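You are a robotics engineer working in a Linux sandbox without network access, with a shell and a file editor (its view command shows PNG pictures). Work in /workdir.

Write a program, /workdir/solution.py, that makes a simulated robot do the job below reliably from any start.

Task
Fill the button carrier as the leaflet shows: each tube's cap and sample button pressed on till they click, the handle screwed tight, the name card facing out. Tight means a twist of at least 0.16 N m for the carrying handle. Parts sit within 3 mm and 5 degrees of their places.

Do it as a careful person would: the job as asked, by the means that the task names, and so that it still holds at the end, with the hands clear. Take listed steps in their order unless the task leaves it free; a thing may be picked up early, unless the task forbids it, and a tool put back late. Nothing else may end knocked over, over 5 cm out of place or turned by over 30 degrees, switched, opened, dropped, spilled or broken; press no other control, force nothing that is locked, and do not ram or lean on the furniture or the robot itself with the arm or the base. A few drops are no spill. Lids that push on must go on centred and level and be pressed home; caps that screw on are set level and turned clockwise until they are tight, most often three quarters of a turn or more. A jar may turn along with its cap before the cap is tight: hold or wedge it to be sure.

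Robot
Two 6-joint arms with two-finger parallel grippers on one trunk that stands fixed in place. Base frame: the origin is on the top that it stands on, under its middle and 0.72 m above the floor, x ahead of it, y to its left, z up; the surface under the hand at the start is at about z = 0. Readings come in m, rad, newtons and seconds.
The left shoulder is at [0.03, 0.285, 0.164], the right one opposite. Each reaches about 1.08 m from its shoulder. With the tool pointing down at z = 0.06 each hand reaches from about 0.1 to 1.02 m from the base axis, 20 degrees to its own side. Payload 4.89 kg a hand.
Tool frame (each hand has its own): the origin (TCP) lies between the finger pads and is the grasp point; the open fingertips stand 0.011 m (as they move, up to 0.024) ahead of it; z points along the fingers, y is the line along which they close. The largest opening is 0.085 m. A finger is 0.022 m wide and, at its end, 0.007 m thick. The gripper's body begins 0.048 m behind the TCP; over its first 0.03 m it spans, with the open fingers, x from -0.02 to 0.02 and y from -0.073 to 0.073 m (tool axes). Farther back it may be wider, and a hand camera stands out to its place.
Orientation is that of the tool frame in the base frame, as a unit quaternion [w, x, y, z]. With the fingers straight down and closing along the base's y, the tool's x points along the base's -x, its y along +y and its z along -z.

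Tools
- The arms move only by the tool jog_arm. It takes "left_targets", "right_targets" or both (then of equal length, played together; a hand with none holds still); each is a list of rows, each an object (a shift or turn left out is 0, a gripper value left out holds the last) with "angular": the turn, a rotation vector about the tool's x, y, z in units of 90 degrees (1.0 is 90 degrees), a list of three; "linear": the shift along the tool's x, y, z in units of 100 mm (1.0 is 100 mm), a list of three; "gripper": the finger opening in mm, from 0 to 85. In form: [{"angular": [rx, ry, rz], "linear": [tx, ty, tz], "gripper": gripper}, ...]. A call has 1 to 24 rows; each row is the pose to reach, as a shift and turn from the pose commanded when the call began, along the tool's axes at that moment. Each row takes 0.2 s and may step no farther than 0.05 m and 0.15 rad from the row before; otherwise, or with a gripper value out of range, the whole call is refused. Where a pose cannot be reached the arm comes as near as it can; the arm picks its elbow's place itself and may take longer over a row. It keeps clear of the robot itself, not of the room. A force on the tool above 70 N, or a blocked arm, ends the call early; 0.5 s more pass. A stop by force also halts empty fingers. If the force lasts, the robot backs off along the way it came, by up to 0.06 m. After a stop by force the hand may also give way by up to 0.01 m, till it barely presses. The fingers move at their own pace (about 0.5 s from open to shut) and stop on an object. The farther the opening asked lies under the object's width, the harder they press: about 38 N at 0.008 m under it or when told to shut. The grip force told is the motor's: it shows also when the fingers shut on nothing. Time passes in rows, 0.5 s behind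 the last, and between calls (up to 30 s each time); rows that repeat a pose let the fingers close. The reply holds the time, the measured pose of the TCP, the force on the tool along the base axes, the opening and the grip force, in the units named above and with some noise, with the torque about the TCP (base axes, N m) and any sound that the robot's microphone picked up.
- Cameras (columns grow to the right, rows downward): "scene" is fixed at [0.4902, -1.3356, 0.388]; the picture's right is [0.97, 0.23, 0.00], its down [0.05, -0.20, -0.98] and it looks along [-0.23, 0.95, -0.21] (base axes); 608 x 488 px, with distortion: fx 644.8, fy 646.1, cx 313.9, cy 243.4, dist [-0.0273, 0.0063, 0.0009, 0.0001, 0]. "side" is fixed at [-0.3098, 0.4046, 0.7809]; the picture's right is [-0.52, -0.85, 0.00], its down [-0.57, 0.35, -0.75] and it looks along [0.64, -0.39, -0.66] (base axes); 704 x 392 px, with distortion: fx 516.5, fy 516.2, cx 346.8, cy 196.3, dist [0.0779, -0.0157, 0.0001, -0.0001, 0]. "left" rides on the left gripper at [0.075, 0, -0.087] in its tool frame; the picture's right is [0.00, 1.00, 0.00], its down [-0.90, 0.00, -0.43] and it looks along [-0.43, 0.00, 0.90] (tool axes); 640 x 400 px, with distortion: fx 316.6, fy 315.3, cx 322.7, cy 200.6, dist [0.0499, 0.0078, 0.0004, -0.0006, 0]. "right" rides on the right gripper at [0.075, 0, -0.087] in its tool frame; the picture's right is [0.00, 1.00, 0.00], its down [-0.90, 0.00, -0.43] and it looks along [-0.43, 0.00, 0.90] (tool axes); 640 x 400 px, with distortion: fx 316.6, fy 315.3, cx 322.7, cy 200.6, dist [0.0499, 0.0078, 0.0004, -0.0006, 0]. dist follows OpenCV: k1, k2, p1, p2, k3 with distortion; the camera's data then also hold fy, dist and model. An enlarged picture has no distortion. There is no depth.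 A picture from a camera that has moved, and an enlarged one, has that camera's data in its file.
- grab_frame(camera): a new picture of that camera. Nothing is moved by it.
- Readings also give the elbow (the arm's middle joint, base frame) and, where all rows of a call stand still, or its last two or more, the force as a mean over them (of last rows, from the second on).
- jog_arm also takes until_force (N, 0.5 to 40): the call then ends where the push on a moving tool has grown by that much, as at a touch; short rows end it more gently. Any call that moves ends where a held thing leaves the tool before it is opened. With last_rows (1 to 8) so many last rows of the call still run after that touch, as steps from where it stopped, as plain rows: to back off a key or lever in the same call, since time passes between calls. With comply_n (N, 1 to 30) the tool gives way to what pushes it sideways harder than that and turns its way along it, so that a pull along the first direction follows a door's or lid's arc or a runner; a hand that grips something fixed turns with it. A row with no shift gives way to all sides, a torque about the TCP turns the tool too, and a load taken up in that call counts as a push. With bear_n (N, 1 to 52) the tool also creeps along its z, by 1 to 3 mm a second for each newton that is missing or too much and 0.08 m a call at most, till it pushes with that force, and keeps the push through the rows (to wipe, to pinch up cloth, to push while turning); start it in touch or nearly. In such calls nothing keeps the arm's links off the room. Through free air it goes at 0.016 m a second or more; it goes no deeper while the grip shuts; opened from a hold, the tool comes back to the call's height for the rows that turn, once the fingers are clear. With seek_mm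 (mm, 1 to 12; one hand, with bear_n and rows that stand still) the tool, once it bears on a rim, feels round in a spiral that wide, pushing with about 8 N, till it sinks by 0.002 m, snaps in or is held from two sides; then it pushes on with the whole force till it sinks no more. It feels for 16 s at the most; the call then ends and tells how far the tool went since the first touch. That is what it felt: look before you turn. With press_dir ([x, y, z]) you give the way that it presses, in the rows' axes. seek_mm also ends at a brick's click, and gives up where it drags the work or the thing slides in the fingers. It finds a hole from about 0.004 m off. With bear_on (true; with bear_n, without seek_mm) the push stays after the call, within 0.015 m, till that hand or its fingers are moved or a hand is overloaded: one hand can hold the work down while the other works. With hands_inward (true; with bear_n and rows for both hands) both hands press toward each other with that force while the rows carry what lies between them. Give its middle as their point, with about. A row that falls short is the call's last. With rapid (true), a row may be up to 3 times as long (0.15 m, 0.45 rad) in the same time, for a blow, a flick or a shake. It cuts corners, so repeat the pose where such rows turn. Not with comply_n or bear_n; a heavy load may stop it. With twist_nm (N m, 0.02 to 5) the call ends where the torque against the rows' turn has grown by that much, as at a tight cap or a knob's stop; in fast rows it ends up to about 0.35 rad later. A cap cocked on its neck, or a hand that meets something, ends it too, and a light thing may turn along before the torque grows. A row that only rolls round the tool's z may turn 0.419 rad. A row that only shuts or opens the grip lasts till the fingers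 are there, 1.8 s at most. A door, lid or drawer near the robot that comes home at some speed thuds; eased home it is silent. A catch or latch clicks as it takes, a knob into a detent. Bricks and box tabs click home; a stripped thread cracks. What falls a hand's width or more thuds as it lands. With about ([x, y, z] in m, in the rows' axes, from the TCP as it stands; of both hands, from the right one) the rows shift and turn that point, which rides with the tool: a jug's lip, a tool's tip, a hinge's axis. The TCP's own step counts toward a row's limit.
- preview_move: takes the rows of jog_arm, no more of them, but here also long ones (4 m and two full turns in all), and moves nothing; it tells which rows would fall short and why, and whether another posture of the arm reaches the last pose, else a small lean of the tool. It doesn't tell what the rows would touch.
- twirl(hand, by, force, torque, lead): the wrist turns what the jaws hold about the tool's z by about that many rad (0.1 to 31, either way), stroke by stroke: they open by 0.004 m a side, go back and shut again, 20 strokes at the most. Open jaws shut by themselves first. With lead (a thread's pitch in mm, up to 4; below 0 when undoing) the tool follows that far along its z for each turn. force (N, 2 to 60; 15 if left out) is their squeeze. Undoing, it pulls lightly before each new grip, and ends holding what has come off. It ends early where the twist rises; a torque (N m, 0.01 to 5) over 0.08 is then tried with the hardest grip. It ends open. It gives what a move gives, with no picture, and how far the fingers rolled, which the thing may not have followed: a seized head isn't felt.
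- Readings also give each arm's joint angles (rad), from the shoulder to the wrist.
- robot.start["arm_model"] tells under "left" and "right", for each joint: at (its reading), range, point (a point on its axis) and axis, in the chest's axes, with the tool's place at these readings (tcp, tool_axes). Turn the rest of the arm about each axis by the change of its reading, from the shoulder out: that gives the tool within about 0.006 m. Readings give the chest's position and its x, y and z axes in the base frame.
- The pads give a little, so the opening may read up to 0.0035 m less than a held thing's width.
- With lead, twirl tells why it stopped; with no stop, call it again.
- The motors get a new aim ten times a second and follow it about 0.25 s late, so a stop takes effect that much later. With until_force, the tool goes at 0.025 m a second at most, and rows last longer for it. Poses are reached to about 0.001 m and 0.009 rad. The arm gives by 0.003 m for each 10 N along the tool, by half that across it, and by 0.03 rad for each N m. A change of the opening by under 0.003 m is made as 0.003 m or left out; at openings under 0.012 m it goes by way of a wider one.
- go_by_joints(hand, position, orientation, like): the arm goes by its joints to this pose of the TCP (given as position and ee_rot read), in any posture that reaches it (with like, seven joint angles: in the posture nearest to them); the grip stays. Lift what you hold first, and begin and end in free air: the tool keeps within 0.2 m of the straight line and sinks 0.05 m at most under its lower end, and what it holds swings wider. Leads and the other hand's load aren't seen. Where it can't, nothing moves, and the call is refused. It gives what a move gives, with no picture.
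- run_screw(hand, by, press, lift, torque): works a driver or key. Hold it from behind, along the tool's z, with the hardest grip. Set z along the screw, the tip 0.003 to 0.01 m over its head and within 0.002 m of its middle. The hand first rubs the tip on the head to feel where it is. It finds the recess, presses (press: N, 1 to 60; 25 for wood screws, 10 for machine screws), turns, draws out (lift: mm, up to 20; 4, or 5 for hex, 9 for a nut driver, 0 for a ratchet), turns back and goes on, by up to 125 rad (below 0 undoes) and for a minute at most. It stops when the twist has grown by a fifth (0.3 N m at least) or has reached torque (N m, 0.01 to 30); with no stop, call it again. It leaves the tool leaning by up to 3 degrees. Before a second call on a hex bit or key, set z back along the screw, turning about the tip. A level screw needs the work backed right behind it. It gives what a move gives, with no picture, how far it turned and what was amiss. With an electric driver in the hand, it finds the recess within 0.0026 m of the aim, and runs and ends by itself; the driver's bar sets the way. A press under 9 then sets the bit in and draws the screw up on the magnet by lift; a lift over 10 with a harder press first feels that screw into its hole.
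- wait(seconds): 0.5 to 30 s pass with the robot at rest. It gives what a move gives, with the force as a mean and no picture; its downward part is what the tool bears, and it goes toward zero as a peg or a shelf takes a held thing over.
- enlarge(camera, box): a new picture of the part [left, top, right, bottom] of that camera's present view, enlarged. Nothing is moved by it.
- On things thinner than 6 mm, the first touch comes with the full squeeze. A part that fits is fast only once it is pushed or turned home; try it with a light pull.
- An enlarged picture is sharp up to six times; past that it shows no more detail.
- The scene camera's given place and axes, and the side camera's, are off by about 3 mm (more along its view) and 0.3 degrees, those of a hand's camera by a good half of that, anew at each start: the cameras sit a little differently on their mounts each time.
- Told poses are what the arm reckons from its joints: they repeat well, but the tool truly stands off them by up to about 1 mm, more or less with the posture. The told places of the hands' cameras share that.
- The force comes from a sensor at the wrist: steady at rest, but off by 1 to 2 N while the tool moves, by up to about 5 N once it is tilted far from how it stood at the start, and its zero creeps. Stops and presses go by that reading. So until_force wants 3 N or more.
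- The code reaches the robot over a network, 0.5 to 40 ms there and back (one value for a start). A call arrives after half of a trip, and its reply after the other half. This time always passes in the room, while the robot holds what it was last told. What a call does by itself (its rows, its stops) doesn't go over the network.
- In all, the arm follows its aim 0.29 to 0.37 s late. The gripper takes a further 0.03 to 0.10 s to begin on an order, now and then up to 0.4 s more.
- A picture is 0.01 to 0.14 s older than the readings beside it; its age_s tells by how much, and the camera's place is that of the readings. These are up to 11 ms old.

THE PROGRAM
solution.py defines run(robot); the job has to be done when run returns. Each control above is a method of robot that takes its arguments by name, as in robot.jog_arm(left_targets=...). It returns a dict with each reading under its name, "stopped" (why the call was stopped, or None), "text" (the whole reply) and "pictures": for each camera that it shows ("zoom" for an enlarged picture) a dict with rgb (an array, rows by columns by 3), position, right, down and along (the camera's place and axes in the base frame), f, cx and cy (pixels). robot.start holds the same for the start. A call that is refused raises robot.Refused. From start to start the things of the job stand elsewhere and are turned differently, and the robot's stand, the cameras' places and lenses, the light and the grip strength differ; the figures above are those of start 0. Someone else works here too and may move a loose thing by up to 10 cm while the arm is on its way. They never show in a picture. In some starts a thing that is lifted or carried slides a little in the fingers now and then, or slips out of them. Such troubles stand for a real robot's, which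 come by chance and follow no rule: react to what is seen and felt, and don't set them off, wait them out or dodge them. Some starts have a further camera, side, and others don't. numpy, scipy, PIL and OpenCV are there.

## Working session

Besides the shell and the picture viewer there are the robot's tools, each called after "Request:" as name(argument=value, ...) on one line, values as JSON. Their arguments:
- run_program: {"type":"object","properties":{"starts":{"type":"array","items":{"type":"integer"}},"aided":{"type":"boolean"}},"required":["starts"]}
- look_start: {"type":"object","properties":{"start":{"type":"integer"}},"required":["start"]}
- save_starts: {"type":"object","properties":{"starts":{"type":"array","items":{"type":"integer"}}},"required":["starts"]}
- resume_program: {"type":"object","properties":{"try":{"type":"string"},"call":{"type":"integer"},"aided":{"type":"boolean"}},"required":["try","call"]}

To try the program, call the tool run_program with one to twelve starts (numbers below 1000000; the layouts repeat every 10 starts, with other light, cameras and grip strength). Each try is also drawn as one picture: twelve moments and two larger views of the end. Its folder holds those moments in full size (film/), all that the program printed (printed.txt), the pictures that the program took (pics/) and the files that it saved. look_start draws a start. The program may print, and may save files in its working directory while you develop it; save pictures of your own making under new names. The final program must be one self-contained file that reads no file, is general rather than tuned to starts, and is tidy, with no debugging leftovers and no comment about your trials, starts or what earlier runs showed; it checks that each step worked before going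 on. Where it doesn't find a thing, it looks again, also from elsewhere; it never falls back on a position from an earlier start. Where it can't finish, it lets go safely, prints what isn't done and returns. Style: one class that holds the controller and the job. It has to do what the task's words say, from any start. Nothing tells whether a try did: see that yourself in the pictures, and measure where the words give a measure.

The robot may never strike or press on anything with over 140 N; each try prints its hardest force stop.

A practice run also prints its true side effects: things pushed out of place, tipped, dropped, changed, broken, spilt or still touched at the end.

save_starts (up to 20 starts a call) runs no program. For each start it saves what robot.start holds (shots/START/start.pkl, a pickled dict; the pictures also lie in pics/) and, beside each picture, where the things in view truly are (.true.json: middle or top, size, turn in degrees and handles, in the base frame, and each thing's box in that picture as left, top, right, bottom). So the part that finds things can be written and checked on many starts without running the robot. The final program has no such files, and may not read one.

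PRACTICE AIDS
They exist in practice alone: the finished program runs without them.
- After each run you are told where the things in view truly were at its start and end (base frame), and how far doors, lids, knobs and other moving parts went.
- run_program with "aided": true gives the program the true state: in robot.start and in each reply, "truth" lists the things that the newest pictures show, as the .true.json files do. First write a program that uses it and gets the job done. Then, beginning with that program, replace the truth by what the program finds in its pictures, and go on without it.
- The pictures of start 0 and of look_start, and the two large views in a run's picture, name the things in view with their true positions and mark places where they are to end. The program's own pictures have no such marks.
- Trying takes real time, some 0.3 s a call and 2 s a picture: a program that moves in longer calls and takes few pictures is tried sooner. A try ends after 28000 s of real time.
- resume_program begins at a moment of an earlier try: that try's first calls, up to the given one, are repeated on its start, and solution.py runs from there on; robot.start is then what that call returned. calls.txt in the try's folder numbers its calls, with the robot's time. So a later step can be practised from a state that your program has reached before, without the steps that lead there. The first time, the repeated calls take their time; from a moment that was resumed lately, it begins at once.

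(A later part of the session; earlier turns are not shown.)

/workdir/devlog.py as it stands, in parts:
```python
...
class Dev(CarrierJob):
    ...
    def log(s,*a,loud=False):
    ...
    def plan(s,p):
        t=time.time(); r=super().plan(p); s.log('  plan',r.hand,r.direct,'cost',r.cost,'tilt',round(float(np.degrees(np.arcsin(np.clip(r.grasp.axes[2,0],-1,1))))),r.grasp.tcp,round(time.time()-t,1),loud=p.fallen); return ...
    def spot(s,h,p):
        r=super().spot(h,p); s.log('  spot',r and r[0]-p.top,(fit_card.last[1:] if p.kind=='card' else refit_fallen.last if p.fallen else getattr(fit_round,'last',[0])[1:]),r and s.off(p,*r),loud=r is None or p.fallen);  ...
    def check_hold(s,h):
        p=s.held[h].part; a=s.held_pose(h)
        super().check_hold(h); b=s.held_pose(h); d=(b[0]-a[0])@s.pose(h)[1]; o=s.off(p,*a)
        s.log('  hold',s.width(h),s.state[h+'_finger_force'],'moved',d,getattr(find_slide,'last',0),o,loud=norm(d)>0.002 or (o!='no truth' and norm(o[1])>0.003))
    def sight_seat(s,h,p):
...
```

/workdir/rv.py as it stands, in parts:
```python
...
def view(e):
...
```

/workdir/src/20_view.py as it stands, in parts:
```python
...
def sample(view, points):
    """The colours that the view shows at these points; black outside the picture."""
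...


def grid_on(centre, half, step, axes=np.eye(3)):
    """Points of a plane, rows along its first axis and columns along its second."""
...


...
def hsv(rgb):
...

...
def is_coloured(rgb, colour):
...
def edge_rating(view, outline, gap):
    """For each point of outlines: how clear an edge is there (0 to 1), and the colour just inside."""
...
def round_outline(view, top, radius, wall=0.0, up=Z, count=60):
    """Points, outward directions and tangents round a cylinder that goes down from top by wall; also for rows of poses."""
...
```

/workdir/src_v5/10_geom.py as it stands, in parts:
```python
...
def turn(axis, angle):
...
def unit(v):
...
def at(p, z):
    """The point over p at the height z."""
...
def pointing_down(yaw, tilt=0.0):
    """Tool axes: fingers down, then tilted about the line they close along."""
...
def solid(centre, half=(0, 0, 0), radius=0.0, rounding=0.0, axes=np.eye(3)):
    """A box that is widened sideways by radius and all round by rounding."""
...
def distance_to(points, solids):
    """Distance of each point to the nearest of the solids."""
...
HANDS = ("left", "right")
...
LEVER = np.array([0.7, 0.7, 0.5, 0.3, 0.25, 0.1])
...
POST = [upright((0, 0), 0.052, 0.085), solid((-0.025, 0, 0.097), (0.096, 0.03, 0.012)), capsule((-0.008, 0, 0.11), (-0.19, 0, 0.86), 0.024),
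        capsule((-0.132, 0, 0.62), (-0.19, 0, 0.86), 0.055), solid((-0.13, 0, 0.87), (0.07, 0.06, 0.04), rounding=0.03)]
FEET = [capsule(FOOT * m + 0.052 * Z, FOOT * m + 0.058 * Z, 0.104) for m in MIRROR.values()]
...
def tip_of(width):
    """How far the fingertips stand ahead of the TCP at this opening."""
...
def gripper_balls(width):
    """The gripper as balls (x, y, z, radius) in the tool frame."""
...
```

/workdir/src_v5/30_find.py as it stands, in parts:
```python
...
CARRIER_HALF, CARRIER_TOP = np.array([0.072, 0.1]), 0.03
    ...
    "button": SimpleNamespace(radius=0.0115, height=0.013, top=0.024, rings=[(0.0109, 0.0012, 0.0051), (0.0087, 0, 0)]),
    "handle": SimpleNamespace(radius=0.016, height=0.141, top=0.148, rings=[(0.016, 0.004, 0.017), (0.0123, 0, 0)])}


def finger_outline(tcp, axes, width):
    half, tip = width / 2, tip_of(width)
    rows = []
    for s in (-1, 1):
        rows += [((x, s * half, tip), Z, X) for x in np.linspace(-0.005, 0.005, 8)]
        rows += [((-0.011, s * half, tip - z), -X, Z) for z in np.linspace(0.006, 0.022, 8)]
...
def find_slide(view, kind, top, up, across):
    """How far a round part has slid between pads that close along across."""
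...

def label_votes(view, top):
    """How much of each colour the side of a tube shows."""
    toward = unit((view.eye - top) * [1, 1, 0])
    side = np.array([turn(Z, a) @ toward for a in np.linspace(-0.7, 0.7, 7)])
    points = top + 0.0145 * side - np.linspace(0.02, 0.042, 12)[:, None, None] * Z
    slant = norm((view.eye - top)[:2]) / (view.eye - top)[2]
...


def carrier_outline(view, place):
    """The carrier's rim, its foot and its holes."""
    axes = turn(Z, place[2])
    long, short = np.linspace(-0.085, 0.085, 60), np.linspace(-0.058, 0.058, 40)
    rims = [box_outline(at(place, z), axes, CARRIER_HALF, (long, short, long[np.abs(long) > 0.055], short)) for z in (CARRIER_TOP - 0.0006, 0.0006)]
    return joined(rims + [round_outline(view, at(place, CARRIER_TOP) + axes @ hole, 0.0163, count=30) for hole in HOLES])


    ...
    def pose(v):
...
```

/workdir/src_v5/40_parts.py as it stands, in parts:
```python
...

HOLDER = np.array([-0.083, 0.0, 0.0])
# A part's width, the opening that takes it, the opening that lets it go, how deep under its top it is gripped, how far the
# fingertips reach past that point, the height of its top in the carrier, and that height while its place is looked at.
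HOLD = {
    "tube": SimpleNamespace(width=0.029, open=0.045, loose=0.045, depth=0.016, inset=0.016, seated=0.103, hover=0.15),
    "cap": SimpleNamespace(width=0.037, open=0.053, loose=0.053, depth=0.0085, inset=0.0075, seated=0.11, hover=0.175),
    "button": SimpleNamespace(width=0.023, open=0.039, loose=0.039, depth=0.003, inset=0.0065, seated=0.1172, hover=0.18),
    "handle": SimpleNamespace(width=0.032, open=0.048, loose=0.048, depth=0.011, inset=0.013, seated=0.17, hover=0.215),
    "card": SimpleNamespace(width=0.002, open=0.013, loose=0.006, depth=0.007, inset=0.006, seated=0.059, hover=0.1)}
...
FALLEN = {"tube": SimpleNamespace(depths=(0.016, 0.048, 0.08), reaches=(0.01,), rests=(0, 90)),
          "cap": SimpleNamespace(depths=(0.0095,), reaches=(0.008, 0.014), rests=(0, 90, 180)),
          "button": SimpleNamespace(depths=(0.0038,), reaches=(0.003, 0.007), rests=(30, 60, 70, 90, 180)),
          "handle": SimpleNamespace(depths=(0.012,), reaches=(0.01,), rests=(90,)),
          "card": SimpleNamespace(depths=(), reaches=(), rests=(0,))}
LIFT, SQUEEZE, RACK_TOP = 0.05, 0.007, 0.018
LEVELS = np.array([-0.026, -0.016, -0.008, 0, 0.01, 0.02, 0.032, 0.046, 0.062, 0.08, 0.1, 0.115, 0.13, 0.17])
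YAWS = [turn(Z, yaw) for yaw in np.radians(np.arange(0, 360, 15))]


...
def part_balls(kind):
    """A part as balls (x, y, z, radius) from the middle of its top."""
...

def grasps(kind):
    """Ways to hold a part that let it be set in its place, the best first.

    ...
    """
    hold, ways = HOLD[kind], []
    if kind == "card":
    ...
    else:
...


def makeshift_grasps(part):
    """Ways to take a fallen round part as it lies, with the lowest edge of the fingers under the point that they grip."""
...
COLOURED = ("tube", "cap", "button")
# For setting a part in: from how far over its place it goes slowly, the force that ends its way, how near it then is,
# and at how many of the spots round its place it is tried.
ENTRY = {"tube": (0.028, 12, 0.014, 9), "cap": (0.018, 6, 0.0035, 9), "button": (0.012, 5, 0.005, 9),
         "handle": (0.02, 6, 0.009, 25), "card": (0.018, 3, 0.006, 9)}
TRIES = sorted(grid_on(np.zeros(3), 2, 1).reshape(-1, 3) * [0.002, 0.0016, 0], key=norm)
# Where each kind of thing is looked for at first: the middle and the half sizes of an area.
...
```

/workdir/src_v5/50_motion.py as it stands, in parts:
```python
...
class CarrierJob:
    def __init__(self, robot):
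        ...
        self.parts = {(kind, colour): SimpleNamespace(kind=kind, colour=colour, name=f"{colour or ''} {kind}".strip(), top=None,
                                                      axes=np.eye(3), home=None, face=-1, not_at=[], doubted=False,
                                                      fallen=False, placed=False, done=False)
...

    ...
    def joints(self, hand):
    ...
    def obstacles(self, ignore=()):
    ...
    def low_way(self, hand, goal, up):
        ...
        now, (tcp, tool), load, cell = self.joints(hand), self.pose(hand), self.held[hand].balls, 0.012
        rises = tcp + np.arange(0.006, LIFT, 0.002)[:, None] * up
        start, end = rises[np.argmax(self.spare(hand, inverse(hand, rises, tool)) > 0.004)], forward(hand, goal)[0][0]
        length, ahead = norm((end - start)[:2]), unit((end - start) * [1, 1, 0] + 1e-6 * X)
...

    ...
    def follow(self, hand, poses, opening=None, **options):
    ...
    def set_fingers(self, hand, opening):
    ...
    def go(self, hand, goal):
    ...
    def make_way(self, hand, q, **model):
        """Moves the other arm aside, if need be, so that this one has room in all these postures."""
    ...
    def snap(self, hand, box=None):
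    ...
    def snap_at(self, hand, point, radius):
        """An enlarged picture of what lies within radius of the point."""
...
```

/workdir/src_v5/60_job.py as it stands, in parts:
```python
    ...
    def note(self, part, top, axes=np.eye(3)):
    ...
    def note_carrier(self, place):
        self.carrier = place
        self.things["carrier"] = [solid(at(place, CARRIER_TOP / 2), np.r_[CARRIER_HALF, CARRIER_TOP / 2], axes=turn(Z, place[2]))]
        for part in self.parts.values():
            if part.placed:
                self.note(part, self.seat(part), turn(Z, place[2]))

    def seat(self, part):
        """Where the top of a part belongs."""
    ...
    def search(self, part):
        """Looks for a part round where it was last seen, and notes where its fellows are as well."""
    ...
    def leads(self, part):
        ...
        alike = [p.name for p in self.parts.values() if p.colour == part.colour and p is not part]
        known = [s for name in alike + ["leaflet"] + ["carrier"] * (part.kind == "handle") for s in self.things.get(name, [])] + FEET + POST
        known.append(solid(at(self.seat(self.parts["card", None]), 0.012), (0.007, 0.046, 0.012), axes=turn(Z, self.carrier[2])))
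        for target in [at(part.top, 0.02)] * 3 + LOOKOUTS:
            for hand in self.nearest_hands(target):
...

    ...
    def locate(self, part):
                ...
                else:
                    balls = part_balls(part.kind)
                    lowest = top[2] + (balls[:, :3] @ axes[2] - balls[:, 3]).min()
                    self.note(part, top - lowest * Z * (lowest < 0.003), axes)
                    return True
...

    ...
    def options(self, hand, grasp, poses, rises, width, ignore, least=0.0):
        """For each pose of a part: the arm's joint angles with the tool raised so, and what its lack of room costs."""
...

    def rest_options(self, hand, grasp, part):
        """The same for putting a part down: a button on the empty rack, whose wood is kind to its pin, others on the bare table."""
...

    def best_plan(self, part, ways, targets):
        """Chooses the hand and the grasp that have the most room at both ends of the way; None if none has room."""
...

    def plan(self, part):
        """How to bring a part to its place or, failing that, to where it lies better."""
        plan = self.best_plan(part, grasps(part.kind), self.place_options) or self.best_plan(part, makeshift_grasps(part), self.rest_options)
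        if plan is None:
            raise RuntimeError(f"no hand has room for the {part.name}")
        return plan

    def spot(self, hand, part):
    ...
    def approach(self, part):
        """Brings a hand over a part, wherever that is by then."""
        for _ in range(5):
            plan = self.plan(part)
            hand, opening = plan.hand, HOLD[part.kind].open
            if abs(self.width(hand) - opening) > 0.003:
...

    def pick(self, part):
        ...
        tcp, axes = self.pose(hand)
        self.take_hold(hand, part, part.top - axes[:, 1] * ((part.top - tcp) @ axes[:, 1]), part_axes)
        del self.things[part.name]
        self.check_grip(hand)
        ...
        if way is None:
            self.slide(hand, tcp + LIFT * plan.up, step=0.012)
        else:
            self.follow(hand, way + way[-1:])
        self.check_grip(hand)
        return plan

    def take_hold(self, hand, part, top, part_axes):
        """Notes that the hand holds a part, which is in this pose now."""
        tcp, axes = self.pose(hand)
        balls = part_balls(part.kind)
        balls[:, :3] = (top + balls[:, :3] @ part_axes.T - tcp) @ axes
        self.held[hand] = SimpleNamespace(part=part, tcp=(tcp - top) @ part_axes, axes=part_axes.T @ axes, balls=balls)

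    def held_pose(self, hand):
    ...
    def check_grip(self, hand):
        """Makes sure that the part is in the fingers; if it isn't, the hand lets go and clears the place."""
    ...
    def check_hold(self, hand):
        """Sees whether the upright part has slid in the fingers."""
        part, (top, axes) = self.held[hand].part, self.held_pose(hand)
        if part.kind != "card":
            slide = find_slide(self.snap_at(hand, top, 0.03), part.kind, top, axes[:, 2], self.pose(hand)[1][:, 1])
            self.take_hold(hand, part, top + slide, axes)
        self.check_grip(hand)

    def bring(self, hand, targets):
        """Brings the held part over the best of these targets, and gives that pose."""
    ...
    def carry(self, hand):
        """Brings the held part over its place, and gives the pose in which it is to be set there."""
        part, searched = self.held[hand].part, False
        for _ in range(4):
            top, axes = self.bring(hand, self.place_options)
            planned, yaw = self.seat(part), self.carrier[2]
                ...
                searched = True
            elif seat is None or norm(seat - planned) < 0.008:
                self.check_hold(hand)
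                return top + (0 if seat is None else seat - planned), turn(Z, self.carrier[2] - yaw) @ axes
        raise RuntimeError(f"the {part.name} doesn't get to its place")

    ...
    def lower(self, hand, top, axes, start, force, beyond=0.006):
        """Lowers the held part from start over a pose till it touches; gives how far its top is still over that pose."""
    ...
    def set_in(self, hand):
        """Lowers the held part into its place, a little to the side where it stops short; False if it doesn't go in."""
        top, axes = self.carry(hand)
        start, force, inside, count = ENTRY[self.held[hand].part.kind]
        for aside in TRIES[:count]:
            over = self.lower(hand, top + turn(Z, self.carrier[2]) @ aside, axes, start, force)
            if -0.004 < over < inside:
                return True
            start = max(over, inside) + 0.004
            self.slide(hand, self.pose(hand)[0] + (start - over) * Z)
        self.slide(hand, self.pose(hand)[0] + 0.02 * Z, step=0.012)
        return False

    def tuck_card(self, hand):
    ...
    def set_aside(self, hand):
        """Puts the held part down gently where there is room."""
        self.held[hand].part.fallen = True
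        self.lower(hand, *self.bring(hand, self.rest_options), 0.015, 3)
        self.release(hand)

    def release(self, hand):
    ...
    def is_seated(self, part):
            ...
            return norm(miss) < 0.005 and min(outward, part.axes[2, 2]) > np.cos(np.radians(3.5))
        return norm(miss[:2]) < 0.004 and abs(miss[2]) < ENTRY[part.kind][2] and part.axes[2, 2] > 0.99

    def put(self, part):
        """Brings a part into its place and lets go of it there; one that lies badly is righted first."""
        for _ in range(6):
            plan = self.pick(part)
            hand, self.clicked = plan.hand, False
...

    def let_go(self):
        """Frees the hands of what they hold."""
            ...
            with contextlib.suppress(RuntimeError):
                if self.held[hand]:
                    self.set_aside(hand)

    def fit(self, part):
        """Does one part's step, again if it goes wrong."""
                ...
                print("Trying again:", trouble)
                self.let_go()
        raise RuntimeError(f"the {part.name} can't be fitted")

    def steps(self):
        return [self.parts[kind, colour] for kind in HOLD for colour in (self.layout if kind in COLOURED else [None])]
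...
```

View /workdir/v/a.png

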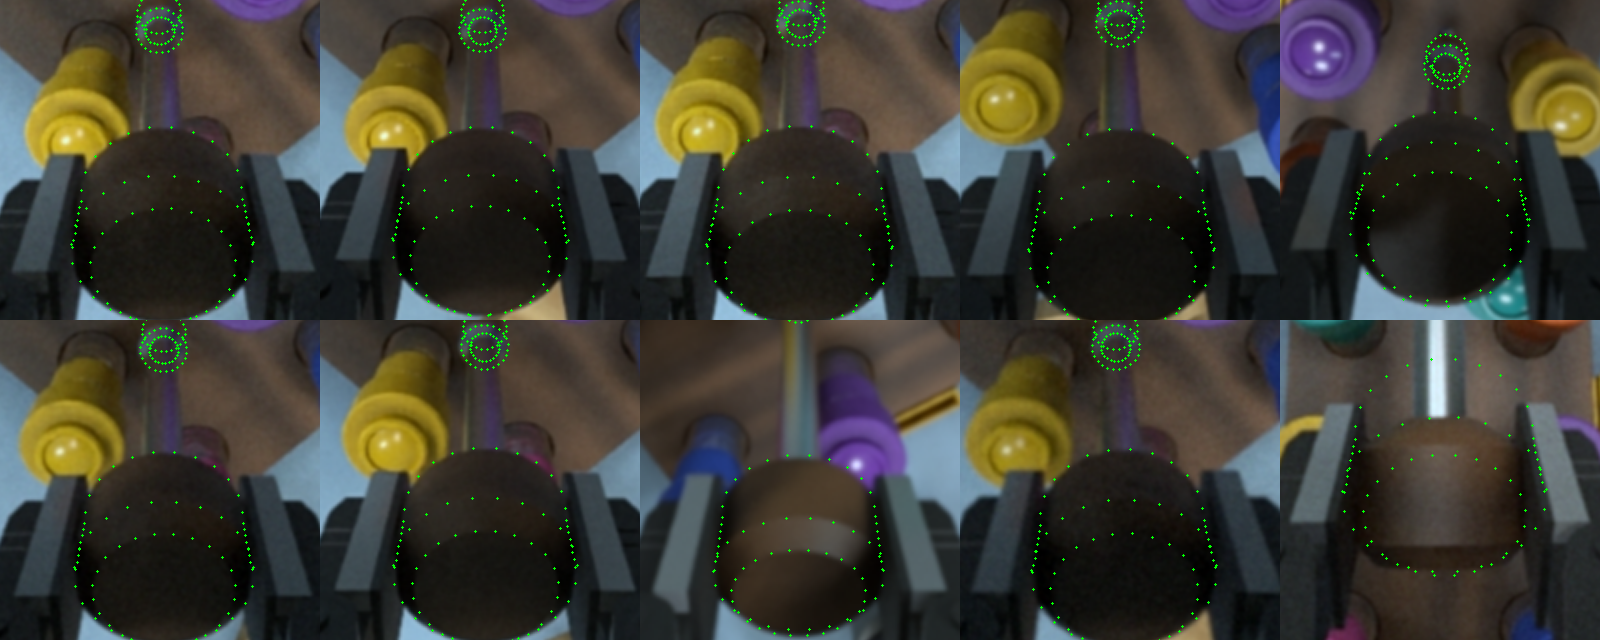

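```bash
cd /workdir; cp -r src src_v6; python3 - <<'EOF'
import re
def sub(path, old, new, count=1):
    s=open(path).read(); assert s.count(old)>=1, (path, old[:60]); assert count==0 or s.count(old)==count,(path,old[:60],s.count(old)); open(path,'w').write(s.replace(old,new))
F='src/30_find.py'
sub(F,'''    "handle": SimpleNamespace(radius=0.016, height=0.141, top=0.148, rings=[(0.016, 0.004, 0.017), (0.0123, 0, 0)])}
''','''    "handle": SimpleNamespace(radius=0.016, height=0.141, top=0.148, rings=[(0.016, 0.004, 0.017), (0.0123, 0, 0)])}
# The rings that show of a long part in the fingers. Each also has the side on which the label lies (1 under it, -1 over it),
# whether only its front shows, and a weight.
MARKS = {"tube": [(0.0128, 0.0016, 0, 0, False, 1), (0.0131, 0.0021, 0.0039, 0, False, 0.7), (0.0143, 0, 0, 0, False, 0.5),
                  (0.0147, 0.02, 0, 1, True, 0.9), (0.0147, 0.042, 0, -1, True, 0.9), (0.0145, 0.095, 0, 0, True, 0.4)],
         "handle": [(0.0123, 0, 0, 0, False, 0.7), (0.016, 0.004, 0.017, 0, False, 1), (0.016, 0.004, 0, 0, True, 0.4),
                    (0.008, 0.121, 0, 0, True, 0.6), (0.008, 0.141, 0, 0, True, 0.3), (0.005, 0.121, 0, 0, True, 0.3)]}
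''')
sub(F,'''def label_votes(view, top):''','''def rate_holds(view, part, tops, ups, gap):
    """How well the view shows a long part in the fingers in each of these poses."""
    score = 0
    for radius, depth, wall, label, front, weight in MARKS[part.kind]:
        outline = round_outline(view, tops - depth * ups, radius, wall, ups, 24)
        if front:
            outline = [each[:, np.r_[0:4, 20:24]] for each in outline]
        pixel = norm(outline[0][0, 0] - view.eye) / view.lens[0, 0]
        clear = edge_rating(view, outline, max(gap, 1.2 * pixel))[0]
        if front:
            clear = clear * np.clip(4 * (outline[1] * unit(view.eye - outline[0])).sum(-1), 0.5, 1)
        if label:
            on, off = (sample(view, outline[0] - side * max(2 * gap, 0.002) * ups[:, None]) for side in (label, -label))
            clear = clear * is_coloured(on, part.colour) * np.clip(0.4 + 4 * (hsv(on)[1] - hsv(off)[1]), 0, 1.3)
        score = score + weight * clear.mean(1)
    return score / sum(mark[-1] for mark in MARKS[part.kind])


def find_hold(view, part, top, up, across):
    """How far a long part has slid between pads that close along across, and by what angle it has swung about that line."""
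    def rate(v, gap):
        ups = np.cos(v[:, 3:]) * up + np.sin(v[:, 3:]) * np.cross(across, up)
        return rate_holds(view, part, top + v[:, :3] @ basis, ups, gap) - norm(v[:, :3], axis=1) - 0.05 * np.abs(v[:, 3])

    sideways = unit(np.cross(across, top - view.eye))
    basis, steps = np.array([sideways, np.cross(sideways, across), across]), np.array([0.0015, 0.004, 0.0006, 0.07])
    v = np.array(list(itertools.product(range(-12, 13), range(-4, 7), [0], range(-12, 13)))) * steps
    near = np.array(list(itertools.product((-1, 0, 1), repeat=4)))
    for gap, count in ((0.0012, 60), (0.0008, 40), (0.0005, 20), (0.0003, 10), (0.0003, 5)):
        steps = 0.55 * steps
        v = np.unique((v[np.argsort(-rate(v, gap))[:count], None] + near * steps).reshape(-1, 4).round(6), axis=0)
    score = rate(v, 0.0003)
    find_hold.last = score.max(), v[score.argmax()]
    best = v[score.argmax()] * (score.max() > 0.37)
    return best[:3] @ basis, best[3]


def label_votes(view, top):''')

P='src/40_parts.py'
sub(P,'''# For setting a part in: from how far over its place it goes slowly, the force that ends its way, how near it then is,
# and at how many of the spots round its place it is tried.
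ENTRY = {"tube": (0.028, 12, 0.014, 9), "cap": (0.018, 6, 0.0035, 9), "button": (0.012, 5, 0.005, 9),
         "handle": (0.02, 6, 0.009, 25), "card": (0.018, 3, 0.006, 9)}
''','''# For setting a round part in: from how far over its place it goes slowly, the force that ends its way, and between which
# heights over its place it then stands if it has gone in. Where it hasn't, it is tried at the spots round that place.
ENTRY = {"tube": SimpleNamespace(start=0.028, force=12, low=-0.004, high=0.012),
         "cap": SimpleNamespace(start=0.018, force=6, low=-0.004, high=0.0035),
         "button": SimpleNamespace(start=0.012, force=5, low=-0.004, high=0.005),
         "handle": SimpleNamespace(start=0.02, force=6, low=0.002, high=0.009)}
''')
sub(P,'''LIFT, SQUEEZE, RACK_TOP = 0.05, 0.007, 0.018
''','''LIFT, SQUEEZE, RACK_TOP = 0.05, 0.007, 0.018
# The room that is kept under a long part on its way, as it may slide down in the fingers.
SAG = 0.017
''')
M='src/50_motion.py'
sub(M,'''        rises = tcp + np.arange(0.006, LIFT, 0.002)[:, None] * up
''','''        rises = tcp + np.arange(0.006, LIFT + SAG, 0.002)[:, None] * up
''')
J='src/60_job.py'
sub(J,'''        self.things["carrier"] = [solid(at(place, CARRIER_TOP / 2), np.r_[CARRIER_HALF, CARRIER_TOP / 2], axes=turn(Z, place[2]))]
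''','''        axes = turn(Z, place[2])
        self.things["carrier"] = [solid(at(place, CARRIER_TOP / 2), np.r_[CARRIER_HALF, CARRIER_TOP / 2], axes=axes)]
        self.things["holder"] = [solid(at(place, HOLDER_HALF[2]) + axes @ HOLDER, HOLDER_HALF, axes=axes)]
''')
sub(J,'''                self.note(part, self.seat(part), turn(Z, place[2]))''','''                self.note(part, self.seat(part), axes)''')
sub(P,'''HOLDER = np.array([-0.083, 0.0, 0.0])
''','''HOLDER, HOLDER_HALF = np.array([-0.083, 0.0, 0.0]), (0.006, 0.046, 0.012)
''')
sub(J,'''        known = [s for name in alike + ["leaflet"] + ["carrier"] * (part.kind == "handle") for s in self.things.get(name, [])] + FEET + POST
        known.append(solid(at(self.seat(self.parts["card", None]), 0.012), (0.007, 0.046, 0.012), axes=turn(Z, self.carrier[2])))
''','''        names = alike + ["leaflet", "holder"] + ["carrier"] * (part.kind == "handle")
        known = [s for name in names for s in self.things.get(name, [])] + FEET + POST
''')
sub(J,'''        self.take_hold(hand, part, part.top - axes[:, 1] * ((part.top - tcp) @ axes[:, 1]), part_axes)
''','''        self.take_hold(hand, part, part.top - axes[:, 1] * ((part.top - tcp) @ axes[:, 1]), part_axes, SAG * (part.kind in MARKS))
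''')
sub(J,'''            self.slide(hand, tcp + LIFT * plan.up, step=0.012)
        else:
            self.follow(hand, way + way[-1:])
        self.check_grip(hand)
        return plan

    def take_hold(self, hand, part, top, part_axes):
        """Notes that the hand holds a part, which is in this pose now."""
        tcp, axes = self.pose(hand)
        balls = part_balls(part.kind)
        balls[:, :3] = (top + balls[:, :3] @ part_axes.T - tcp) @ axes
''','''            self.slide(hand, tcp + (LIFT + SAG) * plan.up, step=0.012)
        else:
            self.follow(hand, way + way[-1:])
        self.take_hold(hand, part, *self.held_pose(hand))
        self.check_grip(hand)
        return plan

    def take_hold(self, hand, part, top, part_axes, sag=0.0):
        """Notes that the hand holds a part, which is in this pose now and may come to hang lower by sag."""
        tcp, axes = self.pose(hand)
        balls = placed_balls(part.kind, top, part_axes)
        if sag:
            balls = np.vstack([balls, balls - [0, 0, sag, 0]])
        balls[:, :3] = (balls[:, :3] - tcp) @ axes
''')
sub(P,'''def grasps(kind):''','''def placed_balls(kind, top, axes):
    balls = part_balls(kind)
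    return np.c_[top + balls[:, :3] @ axes.T, balls[:, 3]]


def underside(balls):
    return (balls[:, 2] - balls[:, 3]).min()


def grasps(kind):''')
sub(J,'''                    balls = part_balls(part.kind)
                    lowest = top[2] + (balls[:, :3] @ axes[2] - balls[:, 3]).min()
''','''                    lowest = underside(placed_balls(part.kind, top, axes))
''')
sub(J,'''        """Sees whether the upright part has slid in the fingers."""
        part, (top, axes) = self.held[hand].part, self.held_pose(hand)
        if part.kind != "card":
            slide = find_slide(self.snap_at(hand, top, 0.03), part.kind, top, axes[:, 2], self.pose(hand)[1][:, 1])
            self.take_hold(hand, part, top + slide, axes)
        self.check_grip(hand)
''','''        """Sees how the upright part has moved in the fingers; False if that is enough to change the way of setting it in."""
        part, (top, axes), across = self.held[hand].part, self.held_pose(hand), self.pose(hand)[1][:, 1]
        slide, swing = find_hold(self.snap(hand), part, top, axes[:, 2], across) if part.kind in MARKS else (0 * Z, 0)
        steady = norm(slide) < 0.0025 and abs(swing) < np.radians(1.5)
        if not steady:
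            top, axes = top + slide, turn(across, swing) @ axes
        elif part.kind != "card":
            top = top + find_slide(self.snap_at(hand, top, 0.03), part.kind, top, axes[:, 2], across)
        self.take_hold(hand, part, top, axes)
        self.check_grip(hand)
        return steady
''')
sub(J,'''        for _ in range(4):
            top, axes = self.bring(hand, self.place_options)''','''        for _ in range(6):
            top, axes = self.bring(hand, self.place_options)''')
sub(J,'''            elif seat is None or norm(seat - planned) < 0.008:
                self.check_hold(hand)
                return''','''            elif (seat is None or norm(seat - planned) < 0.008) and self.check_hold(hand):
                return''')
sub(J,'''        """Lowers the held part into its place, a little to the side where it stops short; False if it doesn't go in."""
        top, axes = self.carry(hand)
        start, force, inside, count = ENTRY[self.held[hand].part.kind]
        for aside in TRIES[:count]:
            over = self.lower(hand, top + turn(Z, self.carrier[2]) @ aside, axes, start, force)
            if -0.004 < over < inside:
                return True
            start = max(over, inside) + 0.004
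            self.slide(hand, self.pose(hand)[0] + (start - over) * Z)
        self.slide(hand, self.pose(hand)[0] + 0.02 * Z, step=0.012)
        return False
''','''        """Lowers the held part into its place; where it misses, it is tried to the side and measured anew. False if it doesn't go in."""
        entry = ENTRY[self.held[hand].part.kind]
        for count in (5, 9, len(TRIES)):
            top, axes = self.carry(hand)
            start, hover = entry.start, self.pose(hand)[0][2]
            for aside in TRIES[:count]:
                over = self.lower(hand, top + turn(Z, self.carrier[2]) @ aside, axes, start, entry.force)
                if entry.low < over < entry.high:
                    return True
                if over < entry.low:
                    break
                start = over + 0.004
                self.slide(hand, self.pose(hand)[0] + 0.004 * Z)
            self.slide(hand, at(self.pose(hand)[0], hover), step=0.012)
        return False
''')
sub(J,'''abs(miss[2]) < ENTRY[part.kind][2] and''','''abs(miss[2]) < ENTRY[part.kind].high and''')
EOF
grep -n "ENTRY" src/*.py devlog.py; cat t53.py t60.py x_drop.py; cat rv.py
```

```text
src/40_parts.py:110:ENTRY = {"tube": SimpleNamespace(start=0.028, force=12, low=-0.004, high=0.012),
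src/60_job.py:463:        entry = ENTRY[self.held[hand].part.kind]
src/60_job.py:590:        return norm(miss[:2]) < 0.004 and abs(miss[2]) < ENTRY[part.kind].high and part.axes[2, 2] > 0.99
devlog.py:71:        r=super().lower(h,top,axes,start,force,*a); s.log('  lower',r*1e3,(s.held_pose(h)[0]-top),s.force(h),bool(s.state['stopped']),loud=r>ENTRY[s.held[h].part.kind][2]); return r
from dry import *
import glob
np.set_printoptions(precision=2,suppress=True,linewidth=190)
def load(run,name):
    start=pickle.load(open('shots/1/start.pkl','rb')); j=Fake(start)
    ck=pickle.load(open(glob.glob(f'runs/{run}*/**/ck_{name}*.pkl',recursive=True)[0],'rb')); vars(j).update(ck)
    for h in HANDS: j.jog(h,[tuple(x[0] for x in forward(h,PARKED[1])[:2])])
    return j
if __name__=='__main__':
  j=load('031_start31','purple_button'); p=j.parts['button','purple']
  for top in ((0.276,-0.2206,0),(0.305,0.1876,0.018)):
    j.note(p,np.array(top),turn(Y,np.pi))
    for g in makeshift_grasps(p):
        if norm(g.tcp[:2])<0.1:
          for hand in HANDS:
            starts=[(p.top,p.axes@a) for a in YAWS]
            _,c=j.options(hand,g,starts,np.linspace(0*Z,LIFT*Z,4),HOLD['button'].open,[p.name])
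            poses,q,rc=j.rest_options(hand,g,p)
            tilt=np.degrees(np.arcsin((p.axes@g.axes)[2,0]))
            if abs(tilt)>40: print(hand,'tilt %.0f'%tilt,g.tcp*1e3,'pick %.2f'%c.min(),'rest %.2f'%rc.min())
from t53 import *
np.set_printoptions(precision=0,suppress=True,linewidth=190)
def why(j,hand,q,width,ignore=(),other=None):
    q=np.atleast_2d(q)
    if not np.isfinite(q).all(): return 'no ik'
    tcp,axes,links=forward(hand,q); balls=gripper_balls(width); tool=tcp[:,None]+balls[:,:3]@axes.transpose(0,2,1)
    arm,ar=link_balls(links[2:]); wr,wrr=link_balls(links[5:]); body,radii=np.concatenate([tool,arm],1),np.r_[balls[:,3],ar+0.002]; front,fr=np.concatenate([tool,wr],1),np.r_[balls[:,3],wrr]
    G={n:(distance_to(body,s)-radii-0.002).min() for n,s in j.things.items() if n not in ignore}
    for i,s in enumerate(POST):
        g=distance_to(body,[s])-radii-0.006; G[f'post{i}'+('T' if g.min(0).argmin()<len(balls) else 'A')]=g.min()
    G['feet']=(distance_to(front,FEET)-fr).min(); G['own fore']=(link_distance(tool,links[4])-balls[:,3]-0.03).min()
    for i,(l,k) in enumerate(zip(links,(0.03,0.038,0.037))): G[f'own{i}']=(link_distance(front,l)-fr-k).min()
    G['other']=max((distance_to(body,arm_solids(OTHER[hand],o))-radii).min()-0.026 for o in j.parking(OTHER[hand]))
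    G['shoulder']=1 if j.shoulder_room(hand,q[:,0]).min()>0 else -1
    return ' '.join(f'{k}:{v*1e3:.0f}' for k,v in sorted(G.items(),key=lambda x:x[1])[:3])
if __name__=='__main__':
  j=load('032_start54','card'); p=j.parts['card',None]
  j.note(p,np.array([-0.025,0.281,0.058]),turn(Z,np.radians(-3))); p.home=p.top,p.axes; j.note_stand(p)
  for hand in HANDS:
    for g in grasps('card')[:12:1]:
        if hand=='left' and g.cost>0: continue
        t,a=tool_for(g,p.top,p.axes); t2,a2=tool_for(g,*j.goals(p)[0])
        print(hand,'%+.0f/%+.0f/%+.0f'%(g.tcp[1]*1e3,g.axes[1,0],np.degrees(np.arcsin(g.axes[2,0]))),why(j,hand,inverse(hand,t+np.linspace(0,0.05,4)[:,None]*Z,a),0.013,['card']),'|',why(j,hand,inverse(hand,t2+np.linspace(0,0.04,4)[:,None]*Z,a2),0.006,['card']))

# ---- practice drops: the fingers are opened on purpose part way along a carry
KINDS=globals().get('KINDS',{'tube':2,'cap':2,'handle':1})
class Drop(Dev):
    drops=None
    def follow(s,hand,poses,opening=None,**o):
        if __import__('sys')._getframe(1).f_code.co_name=='pick' and s.held[hand]:
            p=s.held[hand].part
            if s.drops is None:
                R=np.random.default_rng(int(abs(s.carrier[0])*1e7)); s.drops={}
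                for k,n in KINDS.items():
                    for c in (R.permutation(list(COLOURS))[:n] if k in COLOURED else [None]*n):
                        s.drops[f"{c or ''} {k}".strip()]=R.uniform(0.25,0.95)
                s.log('DROPS',s.drops,loud=True)
            if p.name in s.drops:
                k=int(s.drops.pop(p.name)*len(poses))
                if not super().follow(hand,poses[:k]): return False
                s.log('  PRACTICE DROP',p,s.held_pose(hand)[0],loud=True)
                s.jog(hand,poses[k:k+2] or poses[-1:],HOLD[p.kind].width+0.012)
                s.call('wait',seconds=0.5)
                s.set_fingers(hand,max(HOLD[p.kind].width-SQUEEZE,0)); return False
        return super().follow(hand,poses,opening,**o)
def run(robot):
    j=Drop(robot)
    if RESUME:
        vars(j).update(pickle.load(open(glob.glob(f'/workdir/runs/{RESUME[0]}*/**/ck_{RESUME[1]}_*.pkl',recursive=True)[0],'rb')))
    try: j.do(); j.log('END',[p.name for p in j.parts.values() if not p.done],loud=True)
    except Exception: import traceback; traceback.print_exc(file=__import__('sys').stdout)
    finally: pickle.dump(j.saved,open('views.pkl','wb'))
from lib import *
import pickle,json,glob,os
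from PIL import Image
np.set_printoptions(precision=1,suppress=True,linewidth=190)
def load(run):
    d=sorted(glob.glob(f'/workdir/runs/{run}*'))[0]; S=pickle.load(open(d+'/views.pkl','rb'))
    F=[f for f in sorted(glob.glob(d+'/pics/*.png'),key=lambda f:int(os.path.basename(f).split('_')[0])) if not os.path.basename(f).startswith('000')]
    J=[json.load(open(f[:-4]+'.json')) for f in F]; i=0; out=[]
    for e in S:
        while i<len(F) and not(norm(np.array(J[i]['position'])-e['eye'])<0.008 and abs(J[i]['f']-e['lens'][0,0])<0.01 and norm(np.array(J[i]['along'])-e['axes'][:,2])<0.01): i+=1
        if i==len(F): break
        out.append(SimpleNamespace(**e,file=F[i])); i+=1
    return out
def view(e):
    rgb=cv2.GaussianBlur(np.float32(np.asarray(Image.open(e.file).convert('RGB'))*e.gains/255),(0,0),0.7)
    return SimpleNamespace(rgb=rgb,lens=e.lens,dist=e.dist,eye=e.eye,axes=e.axes)
def draw(v,pts,col=(0,255,0),im=None,k=1):
    if im is None: im=np.ascontiguousarray(cv2.resize(np.uint8(np.clip(v.rgb,0,1)*255),None,fx=k,fy=k,interpolation=cv2.INTER_CUBIC))
    for u in project(v,pts).reshape(-1,2): cv2.circle(im,tuple(int(x) for x in np.clip(np.rint((u+0.5)*k-0.5),-99,9999)),1,col,-1)
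    return im
def save(ims,out,cols=3):
    h=max(i.shape[0] for i in ims); w=max(i.shape[1] for i in ims); W=np.zeros((h*((len(ims)+cols-1)//cols),w*min(cols,len(ims)),3),np.uint8)
    for k,i in enumerate(ims): W[k//cols*h:k//cols*h+i.shape[0],k%cols*w:k%cols*w+i.shape[1]]=i
    Image.fromarray(W).save(out)
def crop(im,v,p,r,k=1):
    u=(project(v,p)*k).astype(int); P=np.pad(im,((r,r),(r,r),(0,0))); u=np.clip(u,0,np.array(im.shape[1::-1])); return P[u[1]:u[1]+2*r,u[0]:u[0]+2*r]
```

```bash
cd /workdir; python3 - <<'EOF'
def sub(path, old, new):
    s=open(path).read(); assert s.count(old)==1,(path,old[:60],s.count(old)); open(path,'w').write(s.replace(old,new))
P='src/40_parts.py'; J='src/60_job.py'
sub(P,'force=12, low=-0.004, high=0.012','force=12, low=-0.004, high=0.014')
s=open(J).read()
a=s.index('    def rest_options('); b=s.index('    def best_plan(')
s=s[:a]+'''    def find_rests(self, part):
        """Notes where a round part can be put down: a button on the empty rack, whose wood is kind to its pin, others on the bare table.

        Each rest is a tilt, the part's poses with that tilt, and for each pose what it costs to go on from there.
        """
        if part.kind == "button":
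            holes = [p.home[0] for p in self.parts.values() if p.kind == "tube"]
            spots = [at((a + b) / 2, RACK_TOP) for a, b in itertools.combinations(holes, 2) if 0.085 < norm(a - b) < 0.11]
        else:
            points = grid_on(0.28 * X, (0.18, 0.42), 0.03).reshape(-1, 3)
            room = distance_to(points, self.obstacles([part.name]) + POST + FEET)
            spots = points[np.argsort(norm(points - part.top, axis=1) - 6 * np.minimum(room, 0.1))[:16:4]]
        part.rests = []
        for (rank, rest), sign in itertools.product(enumerate(FALLEN[part.kind].rests), (1, -1)):
            if spots is not None and len(spots) and (sign > 0 or rest % 180):
                lean = turn(Y, sign * np.radians(rest))
                balls = placed_balls(part.kind, 0 * Z, lean)
                offset = at(-balls.mean(0), -underside(balls))
                poses = [(spot + yaw @ offset, yaw @ lean) for spot in spots for yaw in YAWS[::2]]
                cost = np.zeros(len(poses))
                if rest == 90 and part.kind != "button":
                    steep = [grasp for grasp in grasps(part.kind) if (lean @ grasp.axes)[2, 2] < -0.7]
                    cost = np.min([self.options(hand, grasp, poses, (0 * Z, LIFT * Z), HOLD[part.kind].open, [part.name])[1]
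                                   for grasp in steep for hand in HANDS], 0).clip(0, 3)
                part.rests.append(SimpleNamespace(lean=lean, height=offset[2], poses=poses, cost=2 * rank + cost))

    def rest_options(self, hand, grasp, part):
        hold = HOLD[part.kind]
        if part.kind == "card":
            return ([part.home], *self.options(hand, grasp, [part.home], (0 * Z, LIFT * Z), hold.loose, [part.name, "card's stand"], -0.002))
        fingers, poses, costs = gripper_balls(hold.width), [], []
        fingers = fingers[fingers[:, 2] > -0.01]
        for rest in part.rests:
            # Where the fingers reach lower than the part, it is let go a little over the surface.
            gap = max((fingers[:, 3] - (grasp.tcp + fingers[:, :3] @ grasp.axes.T) @ rest.lean[2]).max() + 0.001 - rest.height, 0)
            if (rest.lean @ grasp.axes)[2, 2] < -0.3 and gap < 0.008:
                poses += [(top + gap * Z, axes) for top, axes in rest.poses]
                costs += list(rest.cost + 200 * gap)
        if not poses:
            return [None], np.full((1, 1, 6), np.nan), np.array([np.inf])
        q, cost = self.options(hand, grasp, poses, (0 * Z, LIFT * Z, (0.015 + SAG * (part.kind in MARKS)) * Z), hold.loose, [part.name], -0.002)
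        return poses, q, cost + costs

'''+s[b:]
s=s.replace("if spots is not None and len(spots) and (sign","if len(spots) and (sign")
open(J,'w').write(s)
sub(J,'''        """How to bring a part to its place or, failing that, to where it lies better."""
        plan = self.best_plan(part, grasps(part.kind), self.place_options) or self.best_plan(part, makeshift_grasps(part), self.rest_options)
        if plan is None:
            raise RuntimeError(f"no hand has room for the {part.name}")
        return plan
''','''        """How to bring a part to its place or, failing that, to where it lies better; None if no hand has room."""
        plan = self.best_plan(part, grasps(part.kind), self.place_options)
        if plan is None and part.kind != "card":
            self.find_rests(part)
            plan = self.best_plan(part, makeshift_grasps(part), self.rest_options)
        return plan

    def pushes(self, part):
        """Ways to push a fallen part out of a tight spot: the gain in room, where the fingertips begin, and the part's shift."""
        balls, others = placed_balls(part.kind, part.top, part.axes), self.obstacles([part.name]) + POST + FEET
        middle, shifts = balls[:, :3].mean(0), np.arange(0, 0.125, 0.005)[:, None, None] * [axes[:, 0] for axes in YAWS]
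        gaps = (distance_to(shifts[:, :, None] + balls[:, :3], others) - balls[:, 3]).min(2)
        free = np.minimum.accumulate(gaps > min(gaps[0, 0], 0.002) - 0.002)
        room = np.mean([distance_to(middle + shifts + rise * Z, others).clip(0, 0.07) for rise in (0.01, 0.05, 0.09)], 0)
        gains = np.where(free, room - room[0] - 0.08 * norm(shifts, axis=-1), -1)
        for shift, gain in zip(shifts.reshape(-1, 3), gains.ravel()):
            if gain > 0.002 and round(norm(shift) / 0.005) % 3 == 0:
                back = ((middle - balls[:, :3]) @ unit(shift) + balls[:, 3]).max()
                yield gain, middle - back * unit(shift), shift

    def nudge(self, part):
        """Pushes a fallen part with the shut fingertips to where there is more room round it."""
        tools = np.array([pointing_down(*np.radians(angles)) for angles in itertools.product(range(0, 360, 30), (0, 15, -15, 30, -30, 45, -45))])
        tips, grasp = tip_of(0.0) * tools[:, :, 2], SimpleNamespace(tcp=np.zeros(3), axes=np.eye(3))
        low = underside(placed_balls(part.kind, part.top, part.axes))
        for (_, behind, shift), hand in itertools.product(sorted(self.pushes(part), key=lambda push: -push[0])[:40], HANDS):
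            way = unit(shift)
            reach = 0.011 * np.abs(way @ tools[:, :, 0].T) + 0.007 * np.abs(way @ tools[:, :, 1].T) + 0.004
            heights = max(low + 0.7 * (behind[2] - low), 0.003) + 0.011 * np.abs(tools[:, 2, 0])
            starts = at(behind, 0) - reach[:, None] * way + heights[:, None] * Z - tips
            moves = [0 * Z, shift / 3, shift * 2 / 3, shift, shift + LIFT * Z, 0.02 * Z, LIFT * Z]
            q, cost = self.options(hand, grasp, list(zip(starts, tools)), moves, 0.0, [part.name])
            cost = np.nan_to_num(cost + 2 * np.abs(tools[:, 2, 0]) + 0.1 * np.abs(q[-1] - self.joints(hand)) @ LEVER, nan=np.inf, posinf=np.inf)
            cost[way @ tips.T < -0.3 * tip_of(0.0)] = np.inf
            best = cost.argmin()
            if cost[best] < np.inf:
                self.set_fingers(hand, 0.0)
                if self.make_way(hand, q[:, best], ignore=[part.name]) and self.go(hand, q[-1, best]):
                    if self.slide(hand, starts[best], tools[best], step=0.008, until_force=4):
                        self.slide(hand, starts[best] + shift, step=0.006, until_force=5)
                    pushed = (self.pose(hand)[0] - starts[best]) @ way
                    self.slide(hand, self.pose(hand)[0] + LIFT * Z - 0.003 * way, step=0.015)
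                    self.set_fingers(hand, HOLD[part.kind].open)
                    return self.note(part, part.top + pushed * way, part.axes)
        raise RuntimeError(f"no hand has room to push the {part.name} free")
''')
sub(J,'''        for _ in range(5):
            plan = self.plan(part)
            hand, opening''','''        for _ in range(6):
            plan = self.plan(part)
            if plan is None:
                if part.kind == "card" or not part.fallen:
                    raise RuntimeError(f"no hand has room for the {part.name}")
                self.nudge(part)
                self.search(part)
                continue
            hand, opening''')
sub(J,'''        self.held[hand].part.fallen = True
        self.lower(hand, *self.bring(hand, self.rest_options), 0.015, 3)
        self.release(hand)
''','''        self.held[hand].part.fallen = True
        self.lower(hand, *self.bring(hand, self.rest_options), 0.015, 3)
        self.release(hand)
''')
sub(J,'''                if self.held[hand]:
                    self.set_aside(hand)
''','''                if self.held[hand]:
                    self.find_rests(self.held[hand].part)
                    self.set_aside(hand)
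''')
sub(J,'''                self.let_go()
        raise''','''                self.let_go()
                if any(self.held.values()):
                    break
        raise''')
sub(P,'"handle": SimpleNamespace(depths=(0.012,), reaches=(0.01,), rests=(90,)),','"handle": SimpleNamespace(depths=(0.012,), reaches=(0.01,), rests=(90, 0)),')
sub(P,''',
          "card": SimpleNamespace(depths=(), reaches=(), rests=(0,))}''',''',
          "card": SimpleNamespace(depths=(), reaches=(), rests=())}''')
sub('src/50_motion.py','face=-1, not_at=[], doubted=False,','face=-1, not_at=[], doubted=False, rests=[],')
sub('devlog.py','ENTRY[s.held[h].part.kind][2]',"(ENTRY[s.held[h].part.kind].high if s.held[h].part.kind in ENTRY else 0.007)")
sub('devlog.py',"t=time.time(); r=super().plan(p); s.log(","t=time.time(); r=super().plan(p)\n        if r is None: s.log('  plan none',round(time.time()-t,1),loud=True); return r\n        s.log(")
sub('devlog.py',"super().check_hold(h); b=","find_hold.last=0; r=super().check_hold(h); b=")
sub('devlog.py',"getattr(find_slide,'last',0),o,loud=norm(d)>0.002 or (o!='no truth' and norm(o[1])>0.003))","getattr(find_slide,'last',0),r,find_hold.last,o,loud=norm(d)>0.002 or (o!='no truth' and norm(o[1])>0.003)); return r\n    def nudge(s,p):\n        a=p.top; s.log('  nudge',p,a,loud=True); super().nudge(p); s.log('  nudged',p.top-a,loud=True)")
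EOF
./mk.sh dev; cat dry.py; cat lg.sh; ./lg.sh 042_start62 | tail -30
```

```text
from lib import *; from d8 import *
import sys,time
from t7 import views
class Fake(CarrierJob):
    def __init__(s,start):
        class R: pass
        r=R(); r.start=start; super().__init__(r); s.state={k:v for k,v in start.items() if k!='pictures'}; s.rows=0
    def jog(s,hand,poses,opening=None,**o):
        p,ax=poses[-1]; q=inverse(hand,p,ax)[0]; assert np.isfinite(q).all(),'ik'
        x,y,z,w=Rotation.from_matrix(ax).as_quat(); s.state.update({hand+'_position':p,hand+'_ee_rot':[w,x,y,z],hand+'_joint angles':np.insert(q,2,0),'stopped':None}); s.rows+=len(poses); return True
    def set_fingers(s,hand,o): s.state[hand+'_grip_width']=o if o>0.039 or not getattr(s,'cur',None) else max(o,HOLD[s.cur.kind].width)
    def spot(s,h,p): return p.top,p.axes
    def check_hold(s,h): pass
    def check_grip(s,h): pass
    def sight_seat(s,h,p): return s.seat(p)
    def snap(s,h,box=None): return None
def setup(n):
    start=pickle.load(open(f'shots/{n%10 if n%10!=6 else 6}/start.pkl','rb')); j=Fake(start); V,T,D=views(20+n%10)
    j.slide('right',at(j.pose('right')[0],0.36)); miss=list(j.parts.values())
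    for k in 'ACDB':
        if k in V: miss=j.take_in(V[k],miss)
    for p in miss:
        j.note(p,at(T[p.colour+' button tube']['centre'],0.1))
    j.floor=0.0; j.read_leaflet([V['A']]); j.search_carrier([V['C']]); j.wall=find_wall(V['D']) if 'D' in V else 0.592
    return j
if __name__=='__main__':
  for n in map(int,sys.argv[1:]):
    j=setup(n); t=time.time(); line=f'{n}:'
    for p in j.steps():
        try:
            j.cur=p; pl=j.plan(p); line+=f' {p.kind[0]}{pl.hand[0].upper()}{np.degrees(np.arcsin(pl.grasp.axes[2,0])):.0f}/{pl.cost:.1f}'
            h=j.pick(p).hand; top,ax=j.carry(h)
            if p.kind=='card': line+=f' along {pl.grasp.tcp[1]*1e3:.0f} lean {np.degrees(np.arccos(min(ax[2,2],1))):.0f}'
            j.slide(h,*tool_for(j.held[h],top,ax)); j.cur=None; j.release(h); p.placed=True; j.note_carrier(j.carrier)
            if p.kind in('cap','button'): j.upright_over(j.seat(p)+0.024*Z,0.04,j.width(h),[q.name for q in j.parts.values() if q.colour==p.colour])
            if p.kind=='handle': j.upright_over(j.seat(p),0.055,0.048,[p.name])
        except RuntimeError as e:
            line+=f' !!{e}!!'; pickle.dump({k:v for k,v in vars(j).items() if k not in('robot','cameras')},open(f'fail{n}.pkl','wb')); j.held={h:None for h in HANDS}; p.placed=True; j.note_carrier(j.carrier)
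    print(line,f'rows {j.rows} {time.time()-t:.0f}s',flush=True)
#!/bin/bash
# condensed log: lg.sh RUN_START
grep -v "fingers [0-9]\|heard.*snap\|twirl" /workdir/runs/$1*/log.txt | awk '/FIT/{if(t)printf "%s",b; b=""; t=0} /TROUBLE|MOVED|STOP|SHORT|None None|search [^c]|search cap/{t=1} {b=b $0 "\n"} END{if(t)printf "%s",b}' | sed 's/truth-exp //; s/ yaw [-0-9]*//; s/  */ /g' | cut -c1-130 | awk '/ lower /{n++; if(n>2) next} !/ lower /{n=0} {print}'
[157|73] seat (250.6 -25.4 103.0) (-0.4 -1.0 0.0) [0.4068 2.39]
[157|74] hold 0.0287 24.9 moved (-0.5 -0.3 3.0) 2.335 [(0.3 -0.2 -3.4) tilt 0]
[163|76] lower 0.1161 (0.6 0.5 0.1) (0.0 100.0 700.0) True
[166|79] seated (0.2 -0.1 0.0) [0.8667 3.452] [(1.2 0.5 0.5) tilt 0]
[572|272] FIT orange cap
[572|272] plan left True cost 0.2172 tilt 0 (0.0 0.0 6.9) 0.6
[577|275] spot (-0.2 3.8 0.0) [0.8529 4.302] no truth
[588|280] STOP jog_arm stopped in row 12 (left hand): the held thing left the tool; the commanded pose is now the measured one
[591|282] TROUBLE the orange cap is not in the fingers
[591|282] search orange cap (85.1 -108.7 167.1) True
[617|292] located (87.6 -38.3 55.8) [0.1433 3]
[654|305] located (105.7 -11.3 22.4) [0.4959 3]
[684|314] located (105.7 -9.6 21.1) [0.495 3]
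[684|314] found (105.7 -9.6 18.5) tilt 90 no truth
[684|314] TROUBLE no hand has room for the orange cap
[684|314] search orange cap (105.7 -9.6 18.5) True
[720|323] located (105.8 -10.0 21.5) [0.4705 3]
[744|331] located (105.8 -10.2 21.0) [0.503 3]
[744|331] found (105.8 -10.2 18.5) tilt 90 no truth
[744|331] TROUBLE no hand has room for the orange cap
[744|331] search orange cap (105.8 -10.2 18.5) True
[780|340] located (105.9 -10.0 21.1) [0.4773 3]
[804|348] located (105.8 -10.2 21.3) [0.522 3]
[804|348] found (105.8 -10.2 18.5) tilt 90 no truth
[804|348] TROUBLE no hand has room for the orange cap
[804|348] search orange cap (105.8 -10.2 18.5) True
[840|357] located (106.0 -10.1 21.3) [0.4663 3]
[864|365] located (105.6 -10.8 20.9) [0.4933 3]
[864|365] found (105.6 -10.8 18.5) tilt 90 no truth
[864|365] TROUBLE no hand has room for the orange cap
```

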